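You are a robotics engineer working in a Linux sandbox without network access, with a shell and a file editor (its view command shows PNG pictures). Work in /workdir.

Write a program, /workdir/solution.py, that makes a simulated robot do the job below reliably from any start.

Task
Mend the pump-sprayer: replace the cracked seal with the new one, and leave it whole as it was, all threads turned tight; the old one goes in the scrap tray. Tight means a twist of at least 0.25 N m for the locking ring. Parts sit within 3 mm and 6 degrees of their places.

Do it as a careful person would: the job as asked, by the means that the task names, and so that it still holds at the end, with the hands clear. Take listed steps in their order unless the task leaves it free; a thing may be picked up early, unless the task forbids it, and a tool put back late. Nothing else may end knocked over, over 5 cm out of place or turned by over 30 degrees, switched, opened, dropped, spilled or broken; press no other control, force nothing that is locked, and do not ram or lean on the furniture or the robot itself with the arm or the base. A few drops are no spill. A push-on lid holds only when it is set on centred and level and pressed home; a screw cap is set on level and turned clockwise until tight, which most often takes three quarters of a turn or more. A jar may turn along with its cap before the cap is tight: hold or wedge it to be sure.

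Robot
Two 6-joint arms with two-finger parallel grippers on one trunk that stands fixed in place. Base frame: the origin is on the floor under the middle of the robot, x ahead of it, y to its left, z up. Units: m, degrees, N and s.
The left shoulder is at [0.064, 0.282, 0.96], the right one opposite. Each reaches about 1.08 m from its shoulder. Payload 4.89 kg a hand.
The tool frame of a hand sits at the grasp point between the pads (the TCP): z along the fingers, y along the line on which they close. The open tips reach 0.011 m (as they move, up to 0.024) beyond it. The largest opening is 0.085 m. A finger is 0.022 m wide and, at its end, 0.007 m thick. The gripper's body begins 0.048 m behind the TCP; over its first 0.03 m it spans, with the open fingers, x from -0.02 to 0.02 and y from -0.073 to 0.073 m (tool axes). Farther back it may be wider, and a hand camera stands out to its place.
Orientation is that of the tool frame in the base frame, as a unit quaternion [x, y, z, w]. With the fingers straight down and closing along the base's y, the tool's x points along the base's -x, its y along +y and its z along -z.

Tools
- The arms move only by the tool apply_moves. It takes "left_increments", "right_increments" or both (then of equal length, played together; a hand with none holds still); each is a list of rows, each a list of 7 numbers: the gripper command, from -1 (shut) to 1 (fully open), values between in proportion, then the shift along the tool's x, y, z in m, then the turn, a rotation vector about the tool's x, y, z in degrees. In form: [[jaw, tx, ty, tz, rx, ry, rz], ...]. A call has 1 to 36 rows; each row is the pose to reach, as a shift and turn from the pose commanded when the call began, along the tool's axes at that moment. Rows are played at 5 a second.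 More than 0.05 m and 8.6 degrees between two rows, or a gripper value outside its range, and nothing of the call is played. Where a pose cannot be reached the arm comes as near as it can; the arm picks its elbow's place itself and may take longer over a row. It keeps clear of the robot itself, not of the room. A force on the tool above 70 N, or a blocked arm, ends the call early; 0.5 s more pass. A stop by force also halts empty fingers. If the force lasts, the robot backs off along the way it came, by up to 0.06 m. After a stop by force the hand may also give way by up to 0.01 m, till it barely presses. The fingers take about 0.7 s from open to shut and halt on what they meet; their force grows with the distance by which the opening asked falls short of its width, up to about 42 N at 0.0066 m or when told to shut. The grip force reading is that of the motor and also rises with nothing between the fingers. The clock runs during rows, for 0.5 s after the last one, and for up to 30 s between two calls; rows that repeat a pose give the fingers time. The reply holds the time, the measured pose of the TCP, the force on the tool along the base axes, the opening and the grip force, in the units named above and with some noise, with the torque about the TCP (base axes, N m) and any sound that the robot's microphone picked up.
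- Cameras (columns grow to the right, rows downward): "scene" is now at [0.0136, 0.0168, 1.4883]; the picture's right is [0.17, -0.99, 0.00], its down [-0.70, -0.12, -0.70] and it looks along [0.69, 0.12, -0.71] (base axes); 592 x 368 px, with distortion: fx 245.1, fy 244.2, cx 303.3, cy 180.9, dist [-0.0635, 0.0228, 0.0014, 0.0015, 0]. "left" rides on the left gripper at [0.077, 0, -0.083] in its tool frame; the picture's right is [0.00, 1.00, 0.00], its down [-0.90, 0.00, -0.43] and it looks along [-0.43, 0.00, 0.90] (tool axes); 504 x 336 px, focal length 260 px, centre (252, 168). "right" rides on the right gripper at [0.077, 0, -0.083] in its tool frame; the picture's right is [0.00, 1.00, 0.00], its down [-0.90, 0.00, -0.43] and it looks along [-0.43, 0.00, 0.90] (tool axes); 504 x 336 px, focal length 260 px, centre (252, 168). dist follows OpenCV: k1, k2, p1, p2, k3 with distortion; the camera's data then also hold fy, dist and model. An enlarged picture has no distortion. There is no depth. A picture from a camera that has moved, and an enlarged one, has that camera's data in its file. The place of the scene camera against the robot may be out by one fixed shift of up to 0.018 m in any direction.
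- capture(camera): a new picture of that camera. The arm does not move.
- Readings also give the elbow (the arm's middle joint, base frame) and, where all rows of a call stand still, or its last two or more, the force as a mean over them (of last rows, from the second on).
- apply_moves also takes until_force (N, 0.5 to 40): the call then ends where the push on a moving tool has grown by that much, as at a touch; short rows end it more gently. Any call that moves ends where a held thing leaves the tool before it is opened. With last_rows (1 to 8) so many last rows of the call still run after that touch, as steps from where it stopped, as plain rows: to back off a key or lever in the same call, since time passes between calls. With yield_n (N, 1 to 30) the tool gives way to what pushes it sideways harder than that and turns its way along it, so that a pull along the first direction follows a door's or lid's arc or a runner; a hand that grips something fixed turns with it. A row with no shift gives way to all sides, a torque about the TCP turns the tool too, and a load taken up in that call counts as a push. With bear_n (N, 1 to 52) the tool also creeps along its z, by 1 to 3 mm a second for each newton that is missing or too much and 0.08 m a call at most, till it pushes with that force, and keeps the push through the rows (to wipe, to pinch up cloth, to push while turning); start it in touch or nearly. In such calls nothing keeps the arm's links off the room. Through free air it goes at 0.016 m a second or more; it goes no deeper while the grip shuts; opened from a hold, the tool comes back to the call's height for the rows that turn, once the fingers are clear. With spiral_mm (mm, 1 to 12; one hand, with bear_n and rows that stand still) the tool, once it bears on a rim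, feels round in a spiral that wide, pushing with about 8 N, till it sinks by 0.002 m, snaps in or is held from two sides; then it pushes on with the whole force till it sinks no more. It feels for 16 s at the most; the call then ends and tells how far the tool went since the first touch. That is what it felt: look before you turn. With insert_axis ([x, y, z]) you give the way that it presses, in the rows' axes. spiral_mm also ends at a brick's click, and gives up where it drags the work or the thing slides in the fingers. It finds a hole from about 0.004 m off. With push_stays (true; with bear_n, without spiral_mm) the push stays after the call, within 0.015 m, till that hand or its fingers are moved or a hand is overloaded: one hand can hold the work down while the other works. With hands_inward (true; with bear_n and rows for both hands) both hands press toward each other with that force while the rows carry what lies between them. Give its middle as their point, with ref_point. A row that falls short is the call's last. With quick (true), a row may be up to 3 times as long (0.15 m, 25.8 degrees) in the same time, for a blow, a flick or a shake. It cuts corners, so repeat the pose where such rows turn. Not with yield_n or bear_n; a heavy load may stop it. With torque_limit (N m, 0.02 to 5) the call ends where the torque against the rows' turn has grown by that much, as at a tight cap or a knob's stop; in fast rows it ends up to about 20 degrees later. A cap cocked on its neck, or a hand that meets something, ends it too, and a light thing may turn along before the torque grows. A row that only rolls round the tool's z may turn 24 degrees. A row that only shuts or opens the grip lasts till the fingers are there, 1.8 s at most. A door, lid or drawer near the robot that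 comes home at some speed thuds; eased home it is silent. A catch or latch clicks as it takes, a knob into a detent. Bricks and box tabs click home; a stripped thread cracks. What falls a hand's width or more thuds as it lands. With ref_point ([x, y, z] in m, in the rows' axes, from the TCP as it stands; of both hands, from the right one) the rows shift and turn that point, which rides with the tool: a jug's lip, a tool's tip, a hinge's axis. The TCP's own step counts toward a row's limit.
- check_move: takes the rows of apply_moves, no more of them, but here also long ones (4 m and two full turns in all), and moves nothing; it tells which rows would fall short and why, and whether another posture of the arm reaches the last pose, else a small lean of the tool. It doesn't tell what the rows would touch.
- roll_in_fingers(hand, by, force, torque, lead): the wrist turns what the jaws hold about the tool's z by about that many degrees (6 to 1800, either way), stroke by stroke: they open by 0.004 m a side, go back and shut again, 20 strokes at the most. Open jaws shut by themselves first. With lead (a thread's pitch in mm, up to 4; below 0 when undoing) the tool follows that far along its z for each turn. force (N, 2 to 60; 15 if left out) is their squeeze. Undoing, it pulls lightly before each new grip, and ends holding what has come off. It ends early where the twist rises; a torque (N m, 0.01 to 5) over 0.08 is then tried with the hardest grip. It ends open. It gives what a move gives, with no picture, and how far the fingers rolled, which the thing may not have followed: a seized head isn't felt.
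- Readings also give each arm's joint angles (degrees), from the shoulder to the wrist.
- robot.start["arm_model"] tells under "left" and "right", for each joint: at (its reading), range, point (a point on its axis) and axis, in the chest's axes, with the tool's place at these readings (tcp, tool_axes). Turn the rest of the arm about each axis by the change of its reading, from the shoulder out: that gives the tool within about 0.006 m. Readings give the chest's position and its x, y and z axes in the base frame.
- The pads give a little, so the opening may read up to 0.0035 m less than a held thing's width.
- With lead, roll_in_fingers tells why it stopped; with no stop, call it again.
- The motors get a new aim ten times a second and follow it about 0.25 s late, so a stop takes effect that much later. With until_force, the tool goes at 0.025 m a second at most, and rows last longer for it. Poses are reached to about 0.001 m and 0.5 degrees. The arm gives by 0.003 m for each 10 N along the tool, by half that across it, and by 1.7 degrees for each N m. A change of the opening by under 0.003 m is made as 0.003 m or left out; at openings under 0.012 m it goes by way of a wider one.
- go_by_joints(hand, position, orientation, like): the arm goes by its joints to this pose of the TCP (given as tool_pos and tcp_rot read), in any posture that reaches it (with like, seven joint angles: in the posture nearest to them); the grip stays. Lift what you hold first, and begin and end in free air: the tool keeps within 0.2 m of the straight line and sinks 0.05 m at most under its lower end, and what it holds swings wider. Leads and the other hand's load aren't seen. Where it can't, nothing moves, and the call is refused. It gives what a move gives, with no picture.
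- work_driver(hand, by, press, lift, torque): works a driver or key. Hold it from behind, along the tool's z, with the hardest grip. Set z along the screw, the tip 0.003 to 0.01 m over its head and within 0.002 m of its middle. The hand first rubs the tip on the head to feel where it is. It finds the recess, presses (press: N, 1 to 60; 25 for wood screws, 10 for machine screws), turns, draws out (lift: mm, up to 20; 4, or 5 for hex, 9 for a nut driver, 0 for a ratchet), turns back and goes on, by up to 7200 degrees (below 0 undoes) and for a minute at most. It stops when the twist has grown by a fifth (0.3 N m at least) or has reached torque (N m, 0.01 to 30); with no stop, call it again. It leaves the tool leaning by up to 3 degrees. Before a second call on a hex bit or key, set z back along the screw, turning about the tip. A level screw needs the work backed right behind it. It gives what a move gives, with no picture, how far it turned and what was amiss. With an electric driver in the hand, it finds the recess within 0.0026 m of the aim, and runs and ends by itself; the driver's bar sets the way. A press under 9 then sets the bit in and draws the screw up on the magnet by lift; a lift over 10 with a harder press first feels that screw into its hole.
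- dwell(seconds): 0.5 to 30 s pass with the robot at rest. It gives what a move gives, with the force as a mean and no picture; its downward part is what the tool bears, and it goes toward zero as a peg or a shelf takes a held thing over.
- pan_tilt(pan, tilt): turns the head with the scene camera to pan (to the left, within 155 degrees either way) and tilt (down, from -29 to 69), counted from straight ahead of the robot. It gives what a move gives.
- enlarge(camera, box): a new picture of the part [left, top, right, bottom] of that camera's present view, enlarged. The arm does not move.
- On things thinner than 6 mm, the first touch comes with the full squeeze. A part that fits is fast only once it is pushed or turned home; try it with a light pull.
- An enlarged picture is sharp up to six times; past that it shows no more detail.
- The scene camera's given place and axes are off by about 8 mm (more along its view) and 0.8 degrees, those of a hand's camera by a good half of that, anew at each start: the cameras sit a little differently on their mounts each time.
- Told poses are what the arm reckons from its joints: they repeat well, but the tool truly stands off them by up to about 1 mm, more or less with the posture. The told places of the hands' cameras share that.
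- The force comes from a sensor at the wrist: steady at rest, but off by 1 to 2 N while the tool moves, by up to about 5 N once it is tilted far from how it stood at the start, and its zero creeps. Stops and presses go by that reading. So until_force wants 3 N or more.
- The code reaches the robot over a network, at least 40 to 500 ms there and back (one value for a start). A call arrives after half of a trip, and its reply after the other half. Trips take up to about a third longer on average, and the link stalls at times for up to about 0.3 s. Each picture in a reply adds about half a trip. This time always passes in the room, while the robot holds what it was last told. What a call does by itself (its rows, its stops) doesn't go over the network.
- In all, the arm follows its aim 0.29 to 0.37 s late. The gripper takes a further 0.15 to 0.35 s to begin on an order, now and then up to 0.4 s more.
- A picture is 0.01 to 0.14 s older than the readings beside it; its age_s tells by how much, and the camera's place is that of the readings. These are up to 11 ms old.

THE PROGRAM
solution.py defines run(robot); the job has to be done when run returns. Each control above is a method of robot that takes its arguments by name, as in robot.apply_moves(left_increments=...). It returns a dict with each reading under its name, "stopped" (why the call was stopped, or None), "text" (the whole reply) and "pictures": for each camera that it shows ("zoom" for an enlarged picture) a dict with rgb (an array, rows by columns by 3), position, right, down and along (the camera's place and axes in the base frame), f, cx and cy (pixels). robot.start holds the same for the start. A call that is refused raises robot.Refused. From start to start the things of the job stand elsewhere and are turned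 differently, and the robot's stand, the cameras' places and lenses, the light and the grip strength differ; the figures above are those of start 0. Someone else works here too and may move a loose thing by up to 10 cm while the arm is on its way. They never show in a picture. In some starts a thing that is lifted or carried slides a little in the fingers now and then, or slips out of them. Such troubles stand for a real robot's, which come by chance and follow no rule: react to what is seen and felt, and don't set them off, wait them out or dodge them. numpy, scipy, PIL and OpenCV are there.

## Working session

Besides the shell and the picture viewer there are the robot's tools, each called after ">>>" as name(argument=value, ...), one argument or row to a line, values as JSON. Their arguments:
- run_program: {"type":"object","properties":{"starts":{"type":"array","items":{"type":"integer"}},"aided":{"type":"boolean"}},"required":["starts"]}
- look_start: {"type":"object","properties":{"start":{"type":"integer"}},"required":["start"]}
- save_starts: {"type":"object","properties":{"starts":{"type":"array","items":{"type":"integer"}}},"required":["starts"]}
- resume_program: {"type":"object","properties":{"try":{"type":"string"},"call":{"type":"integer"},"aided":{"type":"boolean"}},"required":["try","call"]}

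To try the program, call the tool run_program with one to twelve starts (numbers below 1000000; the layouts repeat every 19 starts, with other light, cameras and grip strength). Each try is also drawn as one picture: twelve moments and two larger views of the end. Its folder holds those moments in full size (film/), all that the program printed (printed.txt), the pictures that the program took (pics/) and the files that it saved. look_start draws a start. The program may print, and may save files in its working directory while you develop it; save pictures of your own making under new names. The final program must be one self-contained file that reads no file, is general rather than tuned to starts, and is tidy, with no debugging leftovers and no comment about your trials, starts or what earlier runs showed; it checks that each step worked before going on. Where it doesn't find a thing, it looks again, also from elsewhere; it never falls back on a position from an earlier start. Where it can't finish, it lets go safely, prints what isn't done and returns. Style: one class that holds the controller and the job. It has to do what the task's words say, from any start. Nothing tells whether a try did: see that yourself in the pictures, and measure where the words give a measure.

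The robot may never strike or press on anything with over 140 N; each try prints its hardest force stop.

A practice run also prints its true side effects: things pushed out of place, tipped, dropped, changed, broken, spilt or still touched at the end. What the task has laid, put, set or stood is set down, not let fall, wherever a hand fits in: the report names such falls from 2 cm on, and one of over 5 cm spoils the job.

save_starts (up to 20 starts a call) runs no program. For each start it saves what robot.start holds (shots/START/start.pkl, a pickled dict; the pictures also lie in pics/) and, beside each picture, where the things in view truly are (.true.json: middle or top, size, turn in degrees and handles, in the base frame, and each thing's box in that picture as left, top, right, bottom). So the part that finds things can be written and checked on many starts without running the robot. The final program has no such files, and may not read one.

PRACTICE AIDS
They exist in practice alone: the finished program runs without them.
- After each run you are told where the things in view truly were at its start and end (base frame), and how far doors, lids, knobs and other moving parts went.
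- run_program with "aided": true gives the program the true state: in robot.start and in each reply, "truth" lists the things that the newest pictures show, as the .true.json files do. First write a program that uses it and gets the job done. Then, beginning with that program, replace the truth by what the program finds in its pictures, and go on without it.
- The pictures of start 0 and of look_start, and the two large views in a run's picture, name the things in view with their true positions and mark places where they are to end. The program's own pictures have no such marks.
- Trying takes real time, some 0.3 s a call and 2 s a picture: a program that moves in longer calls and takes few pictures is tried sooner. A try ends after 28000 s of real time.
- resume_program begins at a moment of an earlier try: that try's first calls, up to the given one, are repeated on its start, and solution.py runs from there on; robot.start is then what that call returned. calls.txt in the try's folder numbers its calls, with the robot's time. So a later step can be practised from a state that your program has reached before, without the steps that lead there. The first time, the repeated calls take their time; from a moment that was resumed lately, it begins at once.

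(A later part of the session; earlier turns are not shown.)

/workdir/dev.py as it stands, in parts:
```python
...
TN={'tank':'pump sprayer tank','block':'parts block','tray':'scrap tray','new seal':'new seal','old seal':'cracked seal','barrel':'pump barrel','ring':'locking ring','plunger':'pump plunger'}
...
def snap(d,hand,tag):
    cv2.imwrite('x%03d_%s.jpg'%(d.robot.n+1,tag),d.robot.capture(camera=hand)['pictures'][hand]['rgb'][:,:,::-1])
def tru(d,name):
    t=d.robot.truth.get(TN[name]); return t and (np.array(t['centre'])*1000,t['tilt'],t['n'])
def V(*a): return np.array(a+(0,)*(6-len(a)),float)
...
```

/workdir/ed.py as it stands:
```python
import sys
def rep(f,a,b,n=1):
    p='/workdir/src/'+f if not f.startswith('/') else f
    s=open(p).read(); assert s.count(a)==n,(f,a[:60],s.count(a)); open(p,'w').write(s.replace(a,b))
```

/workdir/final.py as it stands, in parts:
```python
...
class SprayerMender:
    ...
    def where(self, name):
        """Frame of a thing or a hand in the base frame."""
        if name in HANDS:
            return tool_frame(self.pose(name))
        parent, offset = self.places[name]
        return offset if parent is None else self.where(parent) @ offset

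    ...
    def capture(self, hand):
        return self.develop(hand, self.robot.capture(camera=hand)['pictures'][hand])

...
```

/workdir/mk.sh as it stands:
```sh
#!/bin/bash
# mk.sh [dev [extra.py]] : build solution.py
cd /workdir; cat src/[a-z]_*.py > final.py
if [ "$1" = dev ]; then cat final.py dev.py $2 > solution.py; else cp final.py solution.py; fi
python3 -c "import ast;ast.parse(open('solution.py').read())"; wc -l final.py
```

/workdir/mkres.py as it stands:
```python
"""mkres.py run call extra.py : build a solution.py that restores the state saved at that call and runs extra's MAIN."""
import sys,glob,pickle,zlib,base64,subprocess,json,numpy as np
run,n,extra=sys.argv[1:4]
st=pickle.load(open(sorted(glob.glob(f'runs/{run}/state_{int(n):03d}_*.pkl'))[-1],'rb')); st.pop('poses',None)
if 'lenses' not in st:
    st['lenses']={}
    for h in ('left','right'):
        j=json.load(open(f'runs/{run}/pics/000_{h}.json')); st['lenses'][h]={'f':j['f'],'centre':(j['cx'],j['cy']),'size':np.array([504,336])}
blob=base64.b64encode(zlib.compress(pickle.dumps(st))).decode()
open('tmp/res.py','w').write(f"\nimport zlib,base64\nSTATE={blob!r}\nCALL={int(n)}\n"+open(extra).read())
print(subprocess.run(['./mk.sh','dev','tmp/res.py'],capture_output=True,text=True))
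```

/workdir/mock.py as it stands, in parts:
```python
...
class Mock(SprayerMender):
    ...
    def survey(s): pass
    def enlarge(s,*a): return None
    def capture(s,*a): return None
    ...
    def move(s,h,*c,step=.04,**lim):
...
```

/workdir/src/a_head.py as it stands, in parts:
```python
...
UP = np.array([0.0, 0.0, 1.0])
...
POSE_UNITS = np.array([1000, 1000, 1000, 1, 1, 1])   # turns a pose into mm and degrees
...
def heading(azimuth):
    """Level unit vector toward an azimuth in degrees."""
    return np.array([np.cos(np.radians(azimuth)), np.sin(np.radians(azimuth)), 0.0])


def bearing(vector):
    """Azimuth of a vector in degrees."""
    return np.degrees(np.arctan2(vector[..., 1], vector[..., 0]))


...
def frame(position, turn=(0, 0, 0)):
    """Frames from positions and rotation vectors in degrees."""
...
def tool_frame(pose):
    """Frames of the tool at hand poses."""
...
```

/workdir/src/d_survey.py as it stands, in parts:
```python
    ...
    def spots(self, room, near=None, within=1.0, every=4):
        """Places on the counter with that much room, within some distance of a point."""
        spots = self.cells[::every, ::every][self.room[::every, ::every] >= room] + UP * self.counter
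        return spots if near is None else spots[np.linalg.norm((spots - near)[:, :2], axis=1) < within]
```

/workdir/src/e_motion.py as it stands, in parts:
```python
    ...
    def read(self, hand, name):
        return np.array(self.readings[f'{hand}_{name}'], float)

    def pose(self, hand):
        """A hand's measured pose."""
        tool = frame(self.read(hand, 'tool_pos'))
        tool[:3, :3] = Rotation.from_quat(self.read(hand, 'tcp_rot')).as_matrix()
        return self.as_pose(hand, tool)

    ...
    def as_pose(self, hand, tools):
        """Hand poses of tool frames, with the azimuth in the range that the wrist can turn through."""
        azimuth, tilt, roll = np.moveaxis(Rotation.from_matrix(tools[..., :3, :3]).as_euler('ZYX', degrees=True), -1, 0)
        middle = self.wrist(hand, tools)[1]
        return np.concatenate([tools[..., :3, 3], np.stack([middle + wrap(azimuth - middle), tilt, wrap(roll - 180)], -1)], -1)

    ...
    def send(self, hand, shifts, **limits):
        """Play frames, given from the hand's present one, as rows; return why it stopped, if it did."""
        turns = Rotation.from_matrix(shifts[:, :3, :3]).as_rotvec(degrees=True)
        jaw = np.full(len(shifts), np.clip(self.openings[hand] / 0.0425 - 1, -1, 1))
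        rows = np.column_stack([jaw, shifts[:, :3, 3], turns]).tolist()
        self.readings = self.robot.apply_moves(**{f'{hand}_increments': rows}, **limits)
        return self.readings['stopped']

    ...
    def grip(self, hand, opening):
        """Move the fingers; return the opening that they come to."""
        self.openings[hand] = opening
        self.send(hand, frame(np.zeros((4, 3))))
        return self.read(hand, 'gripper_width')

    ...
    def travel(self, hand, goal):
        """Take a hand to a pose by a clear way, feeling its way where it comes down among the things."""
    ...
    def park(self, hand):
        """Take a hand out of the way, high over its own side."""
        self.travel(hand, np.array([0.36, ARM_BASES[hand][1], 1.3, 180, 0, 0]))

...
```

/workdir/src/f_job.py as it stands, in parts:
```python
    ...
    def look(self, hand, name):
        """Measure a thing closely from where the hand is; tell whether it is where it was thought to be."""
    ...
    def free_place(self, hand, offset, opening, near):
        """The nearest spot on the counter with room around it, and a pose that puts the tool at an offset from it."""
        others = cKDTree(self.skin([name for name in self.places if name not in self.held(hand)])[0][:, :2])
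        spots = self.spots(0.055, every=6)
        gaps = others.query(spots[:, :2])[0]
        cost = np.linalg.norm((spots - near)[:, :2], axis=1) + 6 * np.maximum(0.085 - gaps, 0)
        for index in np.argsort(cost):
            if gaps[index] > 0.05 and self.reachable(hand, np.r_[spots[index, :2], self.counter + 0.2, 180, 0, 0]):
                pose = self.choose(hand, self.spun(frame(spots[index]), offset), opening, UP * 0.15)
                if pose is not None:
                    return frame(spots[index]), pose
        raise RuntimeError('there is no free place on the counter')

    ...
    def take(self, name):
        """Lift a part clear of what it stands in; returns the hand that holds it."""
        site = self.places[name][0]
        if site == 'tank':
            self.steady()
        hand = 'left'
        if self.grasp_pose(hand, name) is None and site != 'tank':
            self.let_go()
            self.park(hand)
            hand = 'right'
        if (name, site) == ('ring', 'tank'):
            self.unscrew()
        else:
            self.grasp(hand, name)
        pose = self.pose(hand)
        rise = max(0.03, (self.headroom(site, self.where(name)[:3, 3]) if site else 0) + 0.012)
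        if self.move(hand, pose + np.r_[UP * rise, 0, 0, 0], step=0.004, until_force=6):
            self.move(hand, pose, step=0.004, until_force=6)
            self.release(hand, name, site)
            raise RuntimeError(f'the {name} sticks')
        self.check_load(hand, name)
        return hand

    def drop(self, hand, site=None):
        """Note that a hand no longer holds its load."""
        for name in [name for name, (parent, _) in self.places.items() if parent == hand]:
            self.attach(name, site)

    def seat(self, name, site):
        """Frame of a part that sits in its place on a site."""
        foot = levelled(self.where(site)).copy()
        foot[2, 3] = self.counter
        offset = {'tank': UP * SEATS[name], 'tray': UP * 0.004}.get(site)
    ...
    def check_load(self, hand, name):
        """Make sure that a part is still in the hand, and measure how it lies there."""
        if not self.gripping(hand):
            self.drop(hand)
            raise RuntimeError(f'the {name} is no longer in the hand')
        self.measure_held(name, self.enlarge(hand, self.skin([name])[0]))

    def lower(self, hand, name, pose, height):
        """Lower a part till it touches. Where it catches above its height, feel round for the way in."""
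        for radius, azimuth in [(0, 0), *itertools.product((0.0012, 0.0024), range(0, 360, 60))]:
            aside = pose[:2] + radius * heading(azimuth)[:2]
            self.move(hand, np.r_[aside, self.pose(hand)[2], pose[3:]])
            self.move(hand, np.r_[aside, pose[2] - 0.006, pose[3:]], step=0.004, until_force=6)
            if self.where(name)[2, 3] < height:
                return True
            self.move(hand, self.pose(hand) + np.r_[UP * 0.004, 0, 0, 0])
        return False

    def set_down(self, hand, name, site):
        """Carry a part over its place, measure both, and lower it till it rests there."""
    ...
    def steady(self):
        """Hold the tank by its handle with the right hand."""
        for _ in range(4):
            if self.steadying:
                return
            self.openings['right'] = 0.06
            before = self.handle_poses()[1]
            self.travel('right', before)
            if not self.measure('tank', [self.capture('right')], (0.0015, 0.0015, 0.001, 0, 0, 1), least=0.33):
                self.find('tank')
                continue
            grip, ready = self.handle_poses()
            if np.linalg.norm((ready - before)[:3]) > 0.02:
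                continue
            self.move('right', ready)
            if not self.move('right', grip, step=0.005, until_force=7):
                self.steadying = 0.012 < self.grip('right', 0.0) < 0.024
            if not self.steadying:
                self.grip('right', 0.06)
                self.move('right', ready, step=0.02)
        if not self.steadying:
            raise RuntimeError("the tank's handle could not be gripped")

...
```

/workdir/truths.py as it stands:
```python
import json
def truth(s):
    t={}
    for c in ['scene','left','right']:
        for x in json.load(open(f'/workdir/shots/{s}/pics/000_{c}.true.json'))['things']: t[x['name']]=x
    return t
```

View /workdir/tmp/o.jpg

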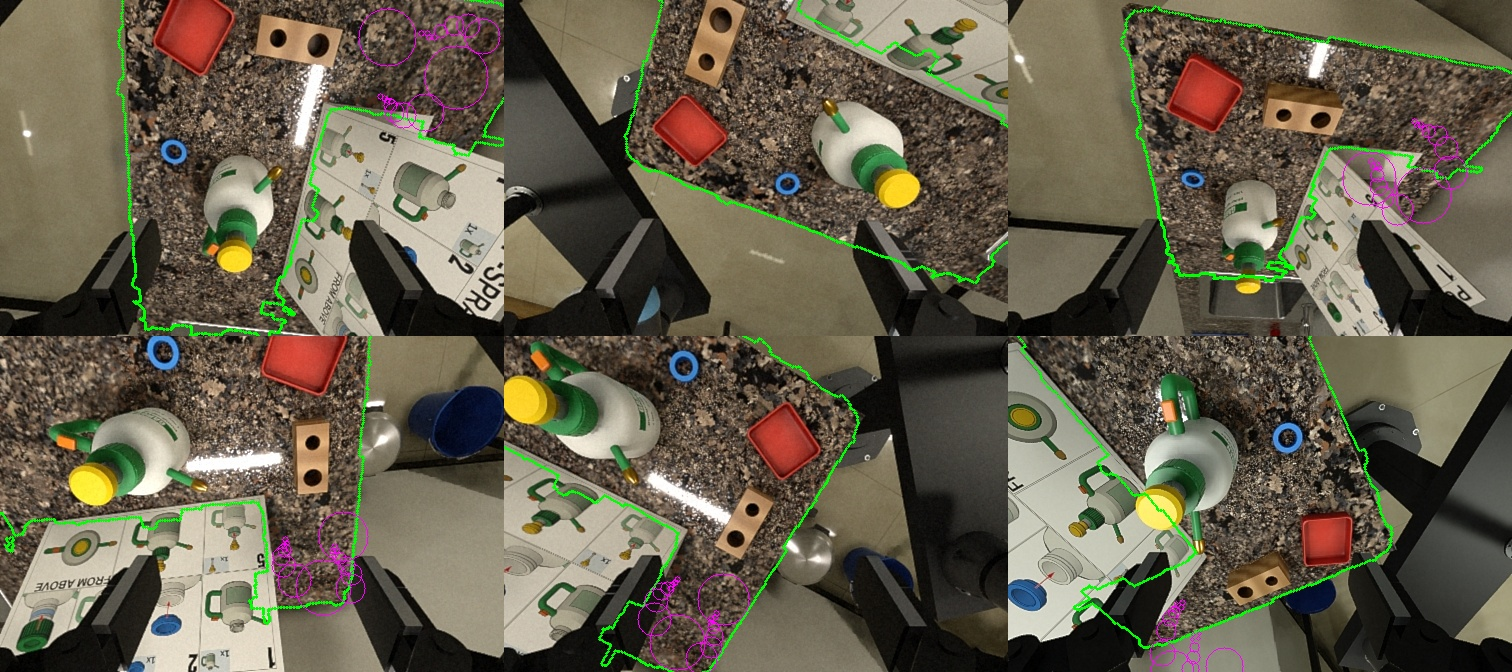

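```bash
cd /workdir; cat > tmp/x4.py <<'EOF'
def MAIN(d):
    d.readings=d.robot.dwell(seconds=0.5); d.openings['left']=0
    def st(t):
        d.robot.capture(camera='left')
        print(t,(d.pose('left')*POSE_UNITS).round(1),d.read('left','contact_force'),d.readings['stopped'],[tru(d,n)[:2] for n in('tank','barrel','ring')],d.robot.clock)
    st('start')
    d.send('left',frame(np.zeros((3,3))),bear_n=5,spiral_mm=3); st('spiral'); print(d.readings['text'][-400:])
    d.send('left',frame(np.zeros((3,3))),bear_n=5,spiral_mm=3); st('spiral'); print(d.readings['text'][-400:])
EOF
./mk.sh dev tmp/x4.py
```

```text
1402 final.py
```

>>> resume_program(
  try="027_start2",
  call=239,
  aided=true,
)

```text
start 2: the program ran to its end; ended at 687 s after 6 calls; force stops 0; side effects: ps ring is still touched; picture: runs/028_start2/film.png
truly, at the start (base frame, m): pump sprayer tank middle [0.659, 0.006, 0.985], turned 0.0 degrees; new seal middle [0.568, -0.039, 0.917], turned 171.0 degrees; pump barrel middle [0.655, 0.006, 1.036], turned 0.0 degrees; pump plunger middle [0.655, 0.006, 1.069], turned 0.0 degrees; locking ring middle [0.655, 0.006, 1.061], turned 0.0 degrees; scrap top [0.41, 0.115, 0.914], turned -56.0 degrees; parts block middle [0.497, 0.257, 0.935], turned -45.0 degrees; scrap tray middle [0.41, 0.115, 0.922], turned -56.0 degrees; leaflet middle [0.787, 0.287, 1.043], turned -39.0 degrees
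truly, at the end (base frame, m): pump sprayer tank middle [0.669, 0.049, 0.986], turned -71.0 degrees; pump barrel middle [0.667, 0.052, 1.037], turned -102.0 degrees; pump plunger middle [0.478, 0.237, 0.964], turned -73.0 degrees; locking ring middle [0.666, 0.05, 1.07], turned 6.0 degrees; cracked seal middle [0.41, 0.114, 0.921], turned -71.0 degrees; scrap top [0.41, 0.115, 0.914], turned -56.0 degrees; leaflet middle [0.787, 0.287, 1.043], turned -39.0 degrees; parts block middle [0.497, 0.257, 0.935], turned -45.0 degrees; scrap tray middle [0.41, 0.115, 0.922], turned -56.0 degrees
truly, parts that move: sink unit cupboard door turns from 0 (shut) to 94 (open) degrees: 0 at the start, 0 to 0 on the way, 0 at the end
start [ 669.5   52.5 1086.1  254.     0.1    0.4] [-0.3  0.4  0.4] None [(array([670.,  48., 985.]), 0), (array([ 669.,   53., 1036.]), 0), (array([ 669.,   51., 1077.]), 0)] 662.2
spiral [ 668.4   52.6 1078.   254.     0.1    0.2] [-0.3  0.7  0.8] stopped in row 3 (left hand): it sank and bears again, or is held from two sides; the commanded pose is now the measured one [(array([669.,  48., 985.]), 0), (array([ 668.,   52., 1036.]), 0), (array([ 668.,   51., 1069.]), 0)] 668.8
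69, 1.3479]
left joints allow a turn about the tool's z of: [270.0, -80.0]
the left tool went since the first touch: [-0.0011, -0.0001, -0.0079]
chest position: [-0.0001, 0.0, 0.9599]
chest axes: [[1.0, 0.0, 0.0], [0.0, 1.0, 0.0], [0.0, 0.0, 1.0]]
head pan, tilt: [5.7, 44.2]
stopped in row 3 (left hand): it sank and bears again, or is held from two sides; the commanded pose is now the measured one
spiral [ 666.8   51.9 1079.2  255.5    0.3    0.5] [2.6 2.4 4.8] None [(array([669.,  49., 986.]), 2), (array([ 667.,   52., 1037.]), 2), (array([ 666.,   51., 1070.]), 1)] 686.8
h: 0.0604
right_finger_force: 0.0
right_joint angles: [-26.5, -24.0, 0.0, 84.5, 60.5, 90.0, -26.2]
right_elbow: [-0.092, -0.3369, 1.3479]
left joints allow a turn about the tool's z of: [270.0, -80.0]
the left tool went since the first touch: [-0.0017, -0.0008, 0.0012]
chest position: [-0.0001, 0.0, 0.9599]
chest axes: [[1.0, 0.0, 0.0], [0.0, 1.0, 0.0], [0.0, 0.0, 1.0]]
head pan, tilt: [5.7, 44.2]
```

```bash
cd /workdir; cat > tmp/p.py <<'EOF'
from ed import rep
rep('f_job.py','''        for radius, azimuth in [(0, 0), *itertools.product((0.0012, 0.0024), range(0, 360, 60))]:
            aside = pose[:2] + radius * heading(azimuth)[:2]
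            self.move(hand, np.r_[aside, self.pose(hand)[2], pose[3:]])
            self.move(hand, np.r_[aside, pose[2] - 0.006, pose[3:]], step=0.004, until_force=6)
            if self.where(name)[2, 3] < height:
                return True
            self.move(hand, self.pose(hand) + np.r_[UP * 0.004, 0, 0, 0])
        return False
''','''        for _ in range(4):
            self.move(hand, np.r_[self.pose(hand)[:2], pose[2] - 0.006, pose[3:]], step=0.004, until_force=6)
            caught = self.where(name)[2, 3]
            if caught < height:
                return True
            self.send(hand, frame(np.zeros((3, 3))), bear_n=5, spiral_mm=3,
                      insert_axis=(-self.where(hand)[2, :3]).tolist())
            if self.where(name)[2, 3] > caught - 0.0015:
                break
            self.move(hand, self.pose(hand) + np.r_[UP * 0.002, 0, 0, 0])
        return False
''')
rep('f_job.py','''        if self.move(hand, pose + np.r_[UP * rise, 0, 0, 0], step=0.004, until_force=6):
''','''        if self.move(hand, pose + np.r_[UP * rise, 0, 0, 0], step=0.004, until_force=10):
''')
rep('f_job.py','''        self.check_load(hand, name)
        return hand
''','''        self.check_load(hand, name)
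        if (name, site) == ('barrel', 'tank') and not self.seal_stays(hand):
            self.set_down(hand, name, site)
            raise RuntimeError('the seal clings to the barrel')
        return hand

    def seal_stays(self, hand):
        """Look past the barrel, just lifted out, and tell whether the seal has stayed on the neck."""
        pose = self.pose(hand)
        self.move(hand, pose - np.r_[heading(pose[3]) * 0.025, 0, 0, 0], step=0.01)
        return all(self.look(hand, seal) for seal in ('old seal', 'new seal') if self.places[seal][0] == 'tank')
''')
rep('f_job.py','''        gaps = others.query(spots[:, :2])[0]
        cost = np.linalg.norm((spots - near)[:, :2], axis=1) + 6 * np.maximum(0.085 - gaps, 0)
''','''        gaps = others.query(spots[:, :2])[0]
        open_air = cKDTree(np.vstack([self.fixtures, -UP])[:, :2]).query(spots[:, :2])[0]
        cost = (np.linalg.norm((spots - near)[:, :2], axis=1) + 6 * np.maximum(0.085 - gaps, 0)
                + 6 * np.maximum(0.12 - open_air, 0))
''')
EOF
PYTHONPATH=. python3 tmp/p.py; ./mk.sh dev; sed -i 's/    def enlarge(s,\*a): return None/    def enlarge(s,*a): return None\n    def send(s,*a,**k): s.say("SEND",k)/' mock.py; for f in runs/027_start{1,2,8,9,10}/state_*make_room.pkl; do python3 mock.py $f | grep -E "ring None|release.*tank None|Try|Stop|UNRE|SEND" | cut -c1-120; done; cat tmp/x3.py
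```

```text
1416 final.py
release right tank None [ 640.   -10.  1080.6  186.3    0.    -0. ]
release left ring None [475.  -70.  933.6 300.    0.    0. ]
release left tank None [ 676.5  -54.6 1080.4   96.3   10.     0. ]
runs/027_start1/state_033_make_room.pkl 4s [676.8 -57.3] -69.0 ['grasp right tank [ 676.8  -57.3 1082.7  186.3    0.    
release right tank None [ 670.    50.  1081.5  105.1    0.     0. ]
release left ring None [550.  140.  934.5 255.   -0.   -0. ]
release left tank None [ 656.3    6.3 1081.5  165.1    0.     0. ]
runs/027_start2/state_033_make_room.pkl 7s [656.3   6.3] 0.0 ['grasp right tank [ 656.3    6.3 1081.9  180.1    0.    -0
release right tank None [ 610.    80.  1081.2  166.5    0.     0. ]
release left ring None [475.  125.  934.2 270.    0.   -0. ]
release left tank None [ 599.4   29.2 1081.2  106.5   -0.     0. ]
runs/027_start8/state_033_make_room.pkl 4s [599.4  29.2] -43.0 ['grasp right tank [ 599.4   29.2 1082.9  181.5    0.    
release right tank None [ 640.    5. 1081.  151.    0.   -0.]
release left ring None [535. -70. 934. 255.  -0.   0.]
release left tank None [ 683.9 -172.1 1080.2  121.    18.     0. ]
runs/027_start9/state_033_make_room.pkl 8s [ 686.5 -176.4] -29.0 ['grasp right tank [ 686.5 -176.4 1082.9  181.     0.  
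release right tank None [ 670.    35.  1081.1  153.9    0.     0. ]
release left ring None [550.   95.  934.1 270.    0.    0. ]
release left tank None [ 685.3   36.1 1081.1  123.9    0.     0. ]
runs/027_start10/state_033_make_room.pkl 5s [685.3  36.1] -41.0 ['grasp right tank [ 685.3   36.1 1083.9  183.9    0.   
def MAIN(d):
    for k in (0.5,2,4,8,16,30,30,30):
        d.robot.dwell(seconds=k); d.robot.capture(camera='scene'); LOG(d.robot.truth.get('new seal'),d.robot.truth.get(TN['tank']))
```

```bash
cd /workdir; ls -t tmp/*.py | head; cat tmp/x2.py; ls runs/027_start7/*.pkl; python3 - <<'EOF'
from truths import truth
import numpy as np
for s in range(19):
    t=truth(s); T=t['pump sprayer tank']; n=t.get('new seal'); 
    if n is None: print(s,'not seen'); continue
    ax=np.array(T['centre'][:2])-.0035*np.array([np.cos(np.radians(T['yaw'])),np.sin(np.radians(T['yaw']))])
    d=np.array(n['centre'][:2])-ax
    print(s,'r %.0f'%(np.linalg.norm(d)*1000),'z',n['centre'][2],'tilt',n['tilt'],'size',n.get('size'),'tank z',T['centre'][2],T['tilt'],'az',round(np.degrees(np.arctan2(d[1],d[0]))),'yaw',T['yaw'],T['centre'][:2])
EOF
```

```text
tmp/p.py
tmp/x4.py
tmp/t2.py
tmp/t1.py
tmp/x3.py
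tmp/res.py
tmp/x2.py
tmp/x1.py
def MAIN(d):
    h='left'; d.steady(); d.park(h)
    c=np.array([0.492,-0.024,0.925]); out=(c-d.where('tank')[:3,3])*(1,1,0); az=bearing(out)%360; out=heading(az)
    d.places.pop('new seal')
    T=tool_frame(np.r_[c+out*0.006+UP*0.003,az,30,0])@frame(-UP*0.012)
    P=d.as_pose(h,T); R=d.as_pose(h,T@frame(-UP*0.05)); d.openings[h]=0.058
    d.travel(h,R); d.move(h,P,step=0.004,until_force=6); d.grip(h,0.0)
    def rec(tag):
        snap(d,h,tag); s=d.robot.truth[TN['new seal']]; t=d.robot.truth[TN['tank']]; ax=np.array(t['centre'])-heading(t['yaw'])*.0035; r=np.array(s['centre'])-ax
        LOG(tag,'r %.1f z %.1f tilt %s yaw %s | tank tilt %s'%(np.hypot(*r[:2])*1000,s['centre'][2]*1000,s['tilt'],s['yaw']-t['yaw'],t['tilt']),'F',d.read(h,'contact_force'),'T',d.read(h,'ft_torque').tolist(),'w',d.read(h,'gripper_width')*1000,d.read(h,'finger_force'),'tcp',d.pose(h)*(1000,1000,1000,1,1,1))
    rec('g')
    d.move(h,P+np.r_[out*0.026,0,0,0],step=0.002); rec('pull')
    for k in range(4):
        d.readings=d.robot.dwell(seconds=25); rec('dwell')
    d.move(h,P,step=0.002); rec('back')
    G=frame(c)
    for ax,name in ((out,'radial'),(UP,'vertical'),(np.cross(UP,out),'tangential')):
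        for a in (8,-8,0):
            try: d.move(h,d.as_pose(h,frame(c,ax*a)@frame(-c)@T),step=0.002)
            except RuntimeError as e: LOG(e)
            rec(name+str(a))
runs/027_start7/state_033_make_room.pkl
runs/027_start7/state_046_transfer.pkl
runs/027_start7/state_074_transfer.pkl
runs/027_start7/state_116_transfer.pkl
runs/027_start7/state_140_transfer.pkl
0 r 92 z 0.917 tilt 0 size [0.045, 0.045, 0.014] tank z 0.985 0 az -167 yaw -60.0 [0.627, 0.055]
1 r 134 z 0.917 tilt 0 size [0.045, 0.045, 0.014] tank z 0.985 0 az -154 yaw -70.0 [0.679, -0.061]
2 r 98 z 0.917 tilt 0 size [0.045, 0.045, 0.014] tank z 0.985 0 az -153 yaw 0.0 [0.659, 0.006]
3 r 58 z 0.92 tilt 6 size [0.045, 0.045, 0.014] tank z 0.985 0 az -60 yaw 14.0 [0.624, -0.054]
4 r 77 z 0.917 tilt 0 size [0.045, 0.045, 0.014] tank z 0.985 0 az -109 yaw -24.0 [0.731, -0.029]
5 r 58 z 0.92 tilt 5 size [0.045, 0.045, 0.014] tank z 0.985 0 az -81 yaw -36.0 [0.631, -0.161]
6 r 62 z 0.919 tilt 5 size [0.045, 0.045, 0.014] tank z 0.985 0 az -176 yaw -4.0 [0.695, -0.052]
7 r 69 z 0.917 tilt 1 size [0.045, 0.045, 0.014] tank z 0.986 2 az -153 yaw -6.0 [0.601, 0.062]
8 r 88 z 0.917 tilt 0 size [0.045, 0.045, 0.014] tank z 0.985 0 az -96 yaw -43.0 [0.602, 0.027]
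9 r 83 z 0.917 tilt 0 size [0.045, 0.045, 0.014] tank z 0.985 0 az 151 yaw -30.0 [0.691, -0.178]
10 r 192 z 0.917 tilt 0 size [0.045, 0.045, 0.014] tank z 0.985 0 az -109 yaw -41.0 [0.689, 0.033]
11 r 91 z 0.917 tilt 0 size [0.045, 0.045, 0.014] tank z 0.985 0 az -97 yaw -48.0 [0.514, 0.126]
12 r 130 z 0.917 tilt 0 size [0.045, 0.045, 0.014] tank z 0.985 0 az -172 yaw -97.0 [0.776, -0.062]
13 r 77 z 0.917 tilt 0 size [0.045, 0.045, 0.014] tank z 0.985 0 az 174 yaw -29.0 [0.82, -0.142]
14 r 205 z 0.917 tilt 0 size [0.045, 0.045, 0.014] tank z 0.985 0 az -130 yaw -99.0 [0.575, -0.014]
15 r 102 z 0.917 tilt 0 size [0.045, 0.045, 0.014] tank z 0.985 0 az -81 yaw 10.0 [0.691, 0.024]
16 r 126 z 0.917 tilt 0 size [0.045, 0.045, 0.014] tank z 0.985 0 az -143 yaw -53.0 [0.401, -0.058]
17 r 53 z 0.92 tilt 10 size [0.045, 0.045, 0.014] tank z 0.985 0 az -173 yaw -10.0 [0.646, -0.129]
18 r 189 z 0.917 tilt 0 size [0.045, 0.045, 0.014] tank z 0.985 0 az -137 yaw -79.0 [0.669, -0.018]
```

```bash
cd /workdir; cat > tmp/x5.py <<'EOF'
def MAIN(d):
    h='left'; d.steady(); d.park(h)
    c=np.array([0.594,0.131,0.920]); out=(c-d.where('tank')[:3,3])*(1,1,0); az=bearing(out)%360; out=heading(az)
    d.places.pop('new seal')
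    T=tool_frame(np.r_[c+out*0.001+UP*0.003,az,28,0])@frame(-UP*0.012)
    P=d.as_pose(h,T); R=d.as_pose(h,T@frame(-UP*0.05)); d.openings[h]=0.058
    d.travel(h,R); d.move(h,P,step=0.004,until_force=6)
    def rec(tag):
        snap(d,h,tag); s=d.robot.truth[TN['new seal']]; t=d.robot.truth[TN['tank']]; ax=np.array(t['centre'])-heading(t['yaw'])*.0035; r=np.array(s['centre'])-ax
        print(tag,'r %.1f z %.1f tilt %s yaw %s | tank tilt %s yaw %s'%(np.hypot(*r[:2])*1000,s['centre'][2]*1000,s['tilt'],s['yaw']-t['yaw'],t['tilt'],t['yaw']),'F',d.read(h,'contact_force'),'w %.1f'%(d.read(h,'gripper_width')*1000),d.read(h,'finger_force'),'tcp',d.pose(h)[:3]*1000)
    rec('open'); d.grip(h,0.0); rec('g')
    for k in range(1,7):
        try: d.move(h,P+np.r_[out*0.006*k,0,0,0],step=0.002)
        except RuntimeError as e: print(str(e)[:100])
        rec('pull%d'%k)
EOF
python3 mkres.py 027_start7 46 tmp/x5.py
```

```text
CompletedProcess(args=['./mk.sh', 'dev', 'tmp/res.py'], returncode=0, stdout='1416 final.py\n', stderr='')
```

>>> resume_program(
  try="027_start7",
  call=46,
  aided=true,
)

```text
start 7: the program ran to its end; ended at 214 s after 26 calls; force stops 0; side effects: ps tank is still touched; picture: runs/029_start7/film.png
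truly, at the start (base frame, m): pump sprayer tank middle [0.601, 0.062, 0.986], turned -6.0 degrees; new seal middle [0.536, 0.031, 0.917], turned 132.0 degrees; pump barrel middle [0.598, 0.063, 1.037], turned -6.0 degrees; pump plunger middle [0.6, 0.063, 1.07], turned -5.0 degrees; locking ring middle [0.599, 0.063, 1.062], turned -6.0 degrees; scrap top [0.329, 0.184, 0.914], turned -48.0 degrees; parts block middle [0.426, 0.257, 0.935], turned -45.0 degrees; scrap tray middle [0.329, 0.184, 0.922], turned -48.0 degrees
truly, at the end (base frame, m): pump sprayer tank middle [0.65, 0.091, 0.987], turned -63.0 degrees; new seal middle [0.59, 0.129, 0.918], turned 76.0 degrees; pump barrel middle [0.65, 0.092, 1.038], turned -63.0 degrees; pump plunger middle [0.65, 0.09, 1.071], turned -63.0 degrees; locking ring middle [0.65, 0.091, 1.063], turned -63.0 degrees; scrap top [0.329, 0.184, 0.914], turned -48.0 degrees; parts block middle [0.426, 0.257, 0.935], turned -45.0 degrees; scrap tray middle [0.329, 0.184, 0.922], turned -48.0 degrees; leaflet middle [0.786, 0.223, 1.043], turned -40.0 degrees
open r 67.0 z 917.0 tilt 1 yaw 140.0 | tank tilt 2 yaw -66.0 F [0.4 0.2 2. ] w 58.1 0.1 tcp [588.5 134.3 933.1]
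g r 66.9 z 917.0 tilt 0 yaw 139.0 | tank tilt 2 yaw -65.0 F [0.9 0.1 4.6] w 43.6 32.6 tcp [588.5 134.9 934.2]
pull1 r 67.8 z 917.0 tilt 1 yaw 139.0 | tank tilt 2 yaw -65.0 F [11.2 -4.5  4.9] w 43.6 32.5 tcp [585.6 136.3 934.4]
pull2 r 68.6 z 918.0 tilt 0 yaw 140.0 | tank tilt 2 yaw -65.0 F [ 21.2 -12.4   5.9] w 43.6 32.6 tcp [580.9 138.7 935.3]
pull3 r 68.9 z 919.0 tilt 1 yaw 139.0 | tank tilt 3 yaw -64.0 F [ 27.7 -20.8  11.2] w 43.6 33.2 tcp [575.2 141.9 936.2]
pull4 r 69.8 z 920.0 tilt 2 yaw 140.0 | tank tilt 4 yaw -63.0 F [ 29.5 -27.9  13.3] w 44.0 32.5 tcp [568.1 144.9 935.9]
pull5 r 69.8 z 921.0 tilt 2 yaw 140.0 | tank tilt 4 yaw -63.0 F [ 27.5 -29.   15. ] w 44.0 32.5 tcp [562.1 149.2 934.1]
the left hand was stopped: stopped in row 6 (left hand): the held thing left the tool; the commanded
pull6 r 68.0 z 918.0 tilt 2 yaw 139.0 | tank tilt 3 yaw -63.0 F [-1.   0.5  4.9] w 0.0 23.8 tcp [552.5 158.2 935.7]
```

```bash
cd /workdir; cat > tmp/x5.py <<'EOF'
def MAIN(d):
    h='left'
    c=np.array([0.594,0.131,0.920]); out=(c-d.where('tank')[:3,3])*(1,1,0); az=bearing(out)%360; out=heading(az)
    d.places.pop('new seal')
    d.openings['right']=0; top=np.r_[d.where('tank')[:2,3],0.912+0.208+0.024,250,15,0]
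    top[:2]+=heading(250)[:2]*0.006
    d.travel('right',top+V(0,0,.02)); d.move('right',top-V(0,0,.01),step=.002,until_force=5)
    T=tool_frame(np.r_[c+out*0.001+UP*0.003,az,32,0])@frame(-UP*0.012)
    P=d.as_pose(h,T); R=d.as_pose(h,T@frame(-UP*0.05)); d.openings[h]=0.058
    d.travel(h,R); d.move(h,P,step=0.004,until_force=6)
    def rec(tag):
        snap(d,h,tag); s=d.robot.truth[TN['new seal']]; t=d.robot.truth[TN['tank']]; ax=np.array(t['centre'])-heading(t['yaw'])*.0035; r=np.array(s['centre'])-ax
        print(tag,'r %.1f z %.1f tilt %s yaw %s | tank tilt %s yaw %s'%(np.hypot(*r[:2])*1000,s['centre'][2]*1000,s['tilt'],s['yaw']-t['yaw'],t['tilt'],t['yaw']),'F',d.read(h,'contact_force'),'T',d.read(h,'ft_torque').tolist(),'w %.1f'%(d.read(h,'gripper_width')*1000),'R',d.read('right','contact_force'))
    rec('open')
    d.send('right',frame(np.zeros((12,3))),bear_n=45,push_stays=True,insert_axis=(-d.where('right')[2,:3]).tolist()); rec('press')
    d.grip(h,0.0); rec('g')
    T=frame(out*0.004)@T
    k=c-out*0.018
    for ax,name in ((UP,'vertical'),(np.cross(UP,out),'tangential'),(out,'radial')):
        for a in ((15,-15,0) if name!='tangential' else (-12,-24,0)):
            try: d.move(h,d.as_pose(h,frame(k,ax*a)@frame(-k)@T),step=0.002)
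            except RuntimeError as e: print(str(e)[:100])
            rec(name+str(a))
EOF
python3 mkres.py 027_start7 46 tmp/x5.py
```

```text
CompletedProcess(args=['./mk.sh', 'dev', 'tmp/res.py'], returncode=0, stdout='1416 final.py\n', stderr='')
```

>>> resume_program(
  try="027_start7",
  call=46,
  aided=true,
)

```text
start 7: the program ran to its end; ended at 215 s after 29 calls; force stops 1, the hardest at 70 N; side effects: ps seal is still touched; ps plunger is still touched; picture: runs/030_start7/film.png
truly, at the start (base frame, m): pump sprayer tank middle [0.601, 0.062, 0.986], turned -6.0 degrees; new seal middle [0.536, 0.031, 0.917], turned 132.0 degrees; pump barrel middle [0.598, 0.063, 1.037], turned -6.0 degrees; pump plunger middle [0.6, 0.063, 1.07], turned -5.0 degrees; locking ring middle [0.599, 0.063, 1.062], turned -6.0 degrees; scrap top [0.329, 0.184, 0.914], turned -48.0 degrees; parts block middle [0.426, 0.257, 0.935], turned -45.0 degrees; scrap tray middle [0.329, 0.184, 0.922], turned -48.0 degrees
truly, at the end (base frame, m): pump sprayer tank middle [0.657, 0.092, 0.986], turned -66.0 degrees; new seal middle [0.598, 0.132, 0.917], turned 73.0 degrees; pump barrel middle [0.656, 0.095, 1.037], turned -65.0 degrees; pump plunger middle [0.657, 0.094, 1.07], turned -62.0 degrees; locking ring middle [0.657, 0.094, 1.062], turned -66.0 degrees; scrap top [0.329, 0.184, 0.914], turned -48.0 degrees; parts block middle [0.426, 0.257, 0.935], turned -45.0 degrees; leaflet middle [0.786, 0.223, 1.043], turned -40.0 degrees; scrap tray middle [0.329, 0.184, 0.922], turned -48.0 degrees
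open r 67.5 z 917.0 tilt 1 yaw 138.0 | tank tilt 2 yaw -65.0 F [ 0.5 -0.2  2.1] T [0.11, 0.2, -0.08] w 58.3 R [ 0.5 -0.8  0.2]
press r 67.5 z 917.0 tilt 1 yaw 138.0 | tank tilt 2 yaw -65.0 F [ 0.4 -0.1  2.3] T [0.12, 0.21, -0.07] w 58.3 R [ 0.3 -0.9 45.9]
g r 67.5 z 917.0 tilt 1 yaw 138.0 | tank tilt 2 yaw -65.0 F [3.6 4.2 4. ] T [-0.02, -0.05, 0.35] w 43.6 R [ 1.  -2.5 46.5]
vertical15 r 67.4 z 917.0 tilt 0 yaw 139.0 | tank tilt 2 yaw -61.0 F [10.4  3.6  3.4] T [0.07, 0.05, -0.85] w 44.9 R [-0.2 -3.5 46.7]
the left hand fell short of its aim
vertical-15 r 68.1 z 917.0 tilt 0 yaw 139.0 | tank tilt 2 yaw -64.0 F [-4.2 -7.9  7.6] T [0.21, 0.05, 0.75] w 44.9 R [ 0.8 -1.5 45.6]
vertical0 r 68.1 z 917.0 tilt 0 yaw 139.0 | tank tilt 2 yaw -64.0 F [-7.8 -4.3 10.7] T [0.04, 0.27, -0.61] w 44.0 R [ 0.9 -1.4 45.3]
tangential-12 r 68.1 z 917.0 tilt 0 yaw 139.0 | tank tilt 2 yaw -64.0 F [-12.4  -2.5   5.4] T [0.11, -0.05, -0.49] w 43.6 R [ 1.7 -0.6 45.1]
tangential-24 r 69.1 z 919.0 tilt 1 yaw 139.0 | tank tilt 3 yaw -65.0 F [-20.6   6.6  -7.4] T [-0.89, -2.14, -0.55] w 43.6 R [ 9.2 -5.  46.8]
tangential0 r 67.8 z 917.0 tilt 0 yaw 139.0 | tank tilt 2 yaw -65.0 F [-7.1  7.2  0. ] T [0.47, 0.47, -0.1] w 43.6 R [ 2.7 -0.9 45.7]
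the left hand fell short of its aim
radial15 r 68.3 z 917.0 tilt 1 yaw 140.0 | tank tilt 2 yaw -66.0 F [-3.7 18.  15. ] T [0.79, 0.14, 0.13] w 42.0 R [ 1.2 -3.1 45.4]
the left hand was stopped: stopped in row 9 (left hand): the held thing left the tool; the commanded
radial-15 r 67.5 z 917.0 tilt 0 yaw 140.0 | tank tilt 2 yaw -66.0 F [-8.   7.2 13.6] T [0.17, 0.29, -0.64] w 16.5 R [ 2.7 -3.2 45.6]
the left hand was stopped: stopped in row 14 (left hand): the force on the tool passed its limit at 
radial0 r 68.3 z 917.0 tilt 0 yaw 139.0 | tank tilt 1 yaw -66.0 F [-1.8  1.5  6.6] T [0.2, 0.27, -0.07] w 0.0 R [-0.7 -0.6  3.1]
```

```bash
cd /workdir; for s in 3 5 6; do echo == $s; grep -E "measure (new seal|tank)" runs/021_start$s/log.txt | grep -v FAIL | awk '$1<52' | sed 's/  */ /g' | cut -c1-150 | grep err; done; grep -hE "^ +[0-9]+ +[0-9.]+ +(g|pull|dwell|back|radial|vertical|tangential)" runs/02[345]_start3/log.txt | sed 's/  */ /g' | cut -c1-150 | head -40; ls runs/021_start3/ | grep -v "^m[0-9]"
```

```text
== 3
 29 57.5 measure tank on None: ok e0.79 c0.89 at [621.3 -54.3 910.7] lean 0.0 moved [ 0.3 -0.1 0.4] err [0.7 0.6 0.7] truetilt 0 yawerr 0.7 
 29 57.5 measure new seal on None: ok e0.82 c0.93 at [ 650.5 -105.7 910.8] lean 0.0 moved [0.7 0.1 0.5] err [ 1.5 -0.7 -2.2] truetilt 6 
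 32 90.3 measure tank on None: ok e0.79 c0.89 at [621.3 -54.4 910.3] lean 0.0 moved [-0. -0.1 -0.4] err [0.7 0.5 0.3] truetilt 0 yawerr 0.7 
 32 90.3 measure new seal on None: ok e0.82 c0.93 at [ 650.3 -105.9 911.1] lean 0.0 moved [-0.2 -0.2 0.3] err [ 1.3 -0.9 -1.9] truetilt 6 
 35 115.1 measure tank on None: ok e0.87 c0.93 at [620.9 -54.6 910.5] lean 0.0 moved [-0.4 -0.2 0.1] err [0.3 0.3 0.5] truetilt 0 yawerr 0.7 
 38 121.4 measure tank on None: ok e0.78 c0.90 at [620.5 -55. 911. ] lean 0.0 moved [-0.4 -0.4 0.5] err [-0.1 -0.1 1. ] truetilt 0 yawerr 0.7 
 45 137.3 measure tank on None: ok e0.92 c0.90 at [549.2 -9.2 910.9] lean 0.0 moved [ 0.3 0.5 -0.5] err [0.2 0.3 0.9] truetilt 0 yawerr -0.3 
 48 147.4 measure tank on None: ok e0.71 c0.75 at [548.9 -9. 910.3] lean 0.0 moved [-0.3 0.3 -0.6] err [-0.1 0.5 0.3] truetilt 0 yawerr -0.8 
== 5
 29 55.1 measure tank on None: ok e0.80 c0.88 at [ 628.6 -158.6 910.6] lean 0.0 moved [0. 0.2 0.4] err [0.4 0.4 0.6] truetilt 0 yawerr 0.2 
 29 55.1 measure new seal on None: ok e0.83 c0.81 at [ 637.6 -216.5 910.5] lean 0.0 moved [-0.3 -1. 0.4] err [ 0.6 -0.5 -2.5] truetilt 5 
 32 86.3 measure tank on None: ok e0.81 c0.88 at [ 628.6 -158.6 910.4] lean 0.0 moved [-0. -0. -0.2] err [0.4 0.4 0.4] truetilt 0 yawerr 0.1 
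 32 86.3 measure new seal on None: ok e0.84 c0.81 at [ 637.5 -216.5 910.9] lean 0.0 moved [-0.1 0. 0.4] err [ 0.5 -0.5 -2.1] truetilt 5 
 35 109.0 measure tank on None: ok e0.76 c0.83 at [ 627.6 -158.6 910.8] lean 0.0 moved [-1. -0. 0.4] err [-0.6 0.3 0.8] truetilt 0 yawerr 0.1 
 38 114.9 measure tank on None: ok e0.69 c0.85 at [ 627.4 -158.6 911. ] lean 0.0 moved [-0.2 -0. 0.2] err [-0.8 0.3 1. ] truetilt 0 yawerr 0.1 
 45 130.0 measure tank on None: ok e0.73 c0.85 at [580.4 -67.2 910.9] lean 0.0 moved [-0.2 1.4 -0.4] err [0.2 0.5 0.9] truetilt 0 yawerr -0.2 
 47 137.9 measure tank on None: ok e0.74 c0.75 at [581.3 -66.5 910.1] lean 0.0 moved [ 0.9 0.7 -0.8] err [1.1 1.2 0.1] truetilt 0 yawerr -0.1 
== 6
 29 58.9 measure tank on None: ok e0.82 c0.89 at [690.7 -50.2 912.3] lean 0.0 moved [ 1.6 -1.5 1.7] err [-0.8 1.6 2.3] truetilt 0 yawerr 0.2 
 29 58.9 measure new seal on None: ok e0.83 c0.92 at [629.7 -55.4 912.4] lean 0.0 moved [-0. 0. 1.7] err [-0.3 0.6 0.4] truetilt 5 
 32 92.0 measure tank on None: ok e0.82 c0.90 at [690.8 -50.2 911.5] lean 0.0 moved [ 0.1 -0. -0.8] err [-0.7 1.5 1.5] truetilt 0 yawerr 0.4 
 32 92.0 measure new seal on None: ok e0.82 c0.93 at [629.4 -55.6 913. ] lean 0.0 moved [-0.3 -0.2 0.7] err [-0.6 0.4 1. ] truetilt 5 
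 35 117.8 measure tank on None: ok e0.78 c0.86 at [690.4 -50.5 911.5] lean 0.0 moved [-0.4 -0.2 -0. ] err [-1.1 1.3 1.5] truetilt 0 yawerr 0.4 
 38 124.2 measure tank on None: ok e0.90 c0.93 at [690.5 -50.5 911.2] lean 0.0 moved [ 0.1 -0.1 -0.3] err [-1. 1.2 1.2] truetilt 0 yawerr 0.4 
 45 138.8 measure tank on None: ok e0.81 c0.86 at [670.2 79.9 911.7] lean 0.0 moved [-0.4 0.8 0.5] err [-0.3 1.8 1.7] truetilt 0 yawerr 0.6 
 47 147.2 measure tank on None: ok e0.63 c0.74 at [670.1 79.2 910.8] lean 0.0 moved [-0. -0.8 -0.9] err [-0.3 1.1 0.8] truetilt 0 yawerr 0.5 
 149 384.9 guarded right free short [-0.1 -0.4 0.5] z 992.1 F [-1.2 -0.2 0.9]
 150 387.3 grip right 0.0 -> 0.0176 N 26.8 F [-0.5 0.4 0.9]
 155 402.9 guarded left free short [-0. 0.2 0.1] z 938.5 F [-0.9 1.7 1.6]
 157 405.3 grip left 0.026 -> 0.0448 N 27.1 F [-3.9 1. 2.1]
 159 407.1 guarded left free short [2.6 0.7 0.1] z 938.5 F [2.8 3.4 1.3]
 161 409.3 guarded left free short [ 1.4 -0.2 0.5] z 938.9 F [9.4 3.8 0.9]
 163 411.3 guarded left free short [ 0.1 -0.6 0.8] z 939.2 F [8.8 0.1 1.6]
 165 413.3 guarded left free short [-0.2 -1.1 0.7] z 939.1 F [10.3 -2.1 3. ]
 167 415.1 guarded left free short [ 1.3 -0.3 0.4] z 938.8 F [13.4 -6.1 4.4]
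 169 417.1 guarded left free short [ 1. -0.7 0.8] z 939.2 F [16.8 -7.9 5.4]
 171 419.1 guarded left free short [ 1. -0.4 1.1] z 939.5 F [20.2 -9.6 6.6]
 173 421.2 guarded left free short [ 0.9 -1.1 0.8] z 939.2 F [ 23.7 -10.8 9.4]
 175 423.2 guarded left free short [ 0.8 -0.1 0.8] z 939.2 F [ 26.4 -13.9 9. ]
 149 385.0 guarded right free short [0.4 0.7 0.3] z 989.9 F [-1.3 0.1 0.5]
 150 387.4 grip right 0.0 -> 0.0176 N 26.5 F [-0.8 0.7 0.8]
 153 402.6 guarded left free short [ 0.8 -0.4 0.6] z 939.0 F [-0.3 1.8 1.2]
 154 404.7 grip left 0.0 -> 0.0448 N 26.7 F [-0.4 1.6 1.9]
 155 404.7 g r 57.9 z 926.0 tilt 5 yaw 135.0 | tank tilt 0 F [-0.4 1.6 1.9] T [0.14, 0.17, -0.17] w 44.8 26.7 tcp [480. -26.6 938.7 193.4 30.2 -0.4]
 156 406.5 guarded left free short [ 0.2 -0. -2.9] z 939.5 F [-3.3 3. -4.2]
 158 408.8 guarded left free short [ 0.4 1.2 -2.3] z 944.1 F [ -2.5 4.1 -11. ]
 160 411.0 guarded left free short [-0.8 0.9 -0.4] z 950.0 F [ -3.8 8.3 -12.2]
 149 384.8 guarded right free short [-0.3 -0.2 0.3] z 990.3 F [-1.2 -0.2 1. ]
 150 387.1 grip right 0.0 -> 0.0176 N 26.5 F [-0.4 0.3 0.8]
 153 402.3 guarded left free short [ 0.1 -0.1 0.1] z 938.5 F [-0.8 1.4 1.4]
 154 404.5 grip left 0.0 -> 0.0448 N 26.7 F [-2.5 0.7 1.5]
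 155 404.5 g r 58.9 z 926.0 tilt 5 yaw 135.0 | tank tilt 0 F [-2.5 0.7 1.5] T [0.25, 0.18, -0.18] w 44.8 26.7 tcp [479.7 -26.6 938.7 194.3 30.1 -0.3]
 157 408.5 pull r 57.7 z 927.0 tilt 5 yaw 135.0 | tank tilt 1 F [ 9.5 -2.1 1.3] T [-0.02, -0.07, -0.2] w 44.5 24.9 tcp [459.3 -33.9 939.5 194.8 30.4 0
 159 434.4 dwell r 58.0 z 927.0 tilt 5 yaw 135.0 | tank tilt 1 F [ 5.5 -3.3 2.6] T [-0.14, -0.06, -0.19] w 44.0 24.1 tcp [458.2 -34.9 939.8 194.8 30.2
 161 460.2 dwell r 58.3 z 927.0 tilt 5 yaw 135.0 | tank tilt 1 F [ 4.7 -2.7 2.2] T [-0.17, -0.08, -0.23] w 44.0 24.2 tcp [457.8 -34.8 939.3 194.8 30.4
 163 486.1 dwell r 58.7 z 926.0 tilt 5 yaw 135.0 | tank tilt 0 F [ 1.4 -2.1 1.6] T [-0.18, -0.14, -0.16] w 44.0 23.7 tcp [457.6 -34.6 939.2 194.7 30.4
 165 512.0 dwell r 57.8 z 926.0 tilt 6 yaw 136.0 | tank tilt 0 F [ 2.7 -0.8 1.3] T [-0.06, 0.09, -0.28] w 44.0 24.1 tcp [457.5 -34.4 939. 194.7 30.4 0
 167 516.0 back r 55.6 z 926.0 tilt 7 yaw 135.0 | tank tilt 2 F [-13.2 3.5 3.2] T [-0.05, 0.06, -0.41] w 44.8 26.2 tcp [475.6 -27. 938.1 194. 29.6 -0.
 169 518.0 radial8 r 57.1 z 926.0 tilt 6 yaw 135.0 | tank tilt 1 F [-14.5 3. 3.4] T [0.36, 0.08, -0.19] w 45.6 26.7 tcp [479.4 -24. 938.5 198.8 29.8 8
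 171 520.0 radial-8 r 57.7 z 928.0 tilt 6 yaw 136.0 | tank tilt 1 F [-7.1 12.7 1.1] T [-0.77, -0.15, 0.04] w 45.1 27.2 tcp [483.3 -26.5 937.3 191.9 29
 173 521.8 radial0 r 57.9 z 926.0 tilt 5 yaw 135.0 | tank tilt 1 F [-1.9 13.2 0.6] T [0.16, -0.01, 0.01] w 45.1 26.6 tcp [482.4 -26. 937.2 193.4 30.1 
 175 523.6 vertical8 r 56.9 z 926.0 tilt 6 yaw 136.0 | tank tilt 1 F [-4.9 8.5 -0.4] T [0.2, 0.23, -0.55] w 44.8 26.5 tcp [479.1 -30. 937.6 201. 29.8 
 177 525.6 vertical-8 r 57.9 z 927.0 tilt 5 yaw 135.0 | tank tilt 0 F [-5.9 9. -0.7] T [0.03, 0.05, 0.51] w 44.8 25.8 tcp [480.4 -24.8 938.3 188.9 30.
 179 527.4 vertical0 r 57.4 z 926.0 tilt 6 yaw 136.0 | tank tilt 1 F [-7.6 8.7 -2.9] T [-0.2, 0.12, -0.42] w 44.8 26.0 tcp [479.8 -27.7 938.1 193.1 29
 181 529.2 tangential8 r 57.3 z 926.0 tilt 6 yaw 135.0 | tank tilt 1 F [-6.6 9.4 0.9] T [-0.36, 0.06, -0.39] w 44.8 25.9 tcp [478.3 -28.2 936.6 194.6 
 183 531.2 tangential-8 r 58.0 z 926.0 tilt 5 yaw 135.0 | tank tilt 0 F [-7.5 6.7 -0.7] T [-0.27, -0.08, -0.3] w 44.8 26.2 tcp [481.9 -26.4 939.8 194.
calls.txt
film
film.png
log.txt
pics
printed.txt
solution.py
state_032_make_room.pkl
state_045_transfer.pkl
state_068_transfer.pkl
state_107_transfer.pkl
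state_124_transfer.pkl
state_144_transfer.pkl
```

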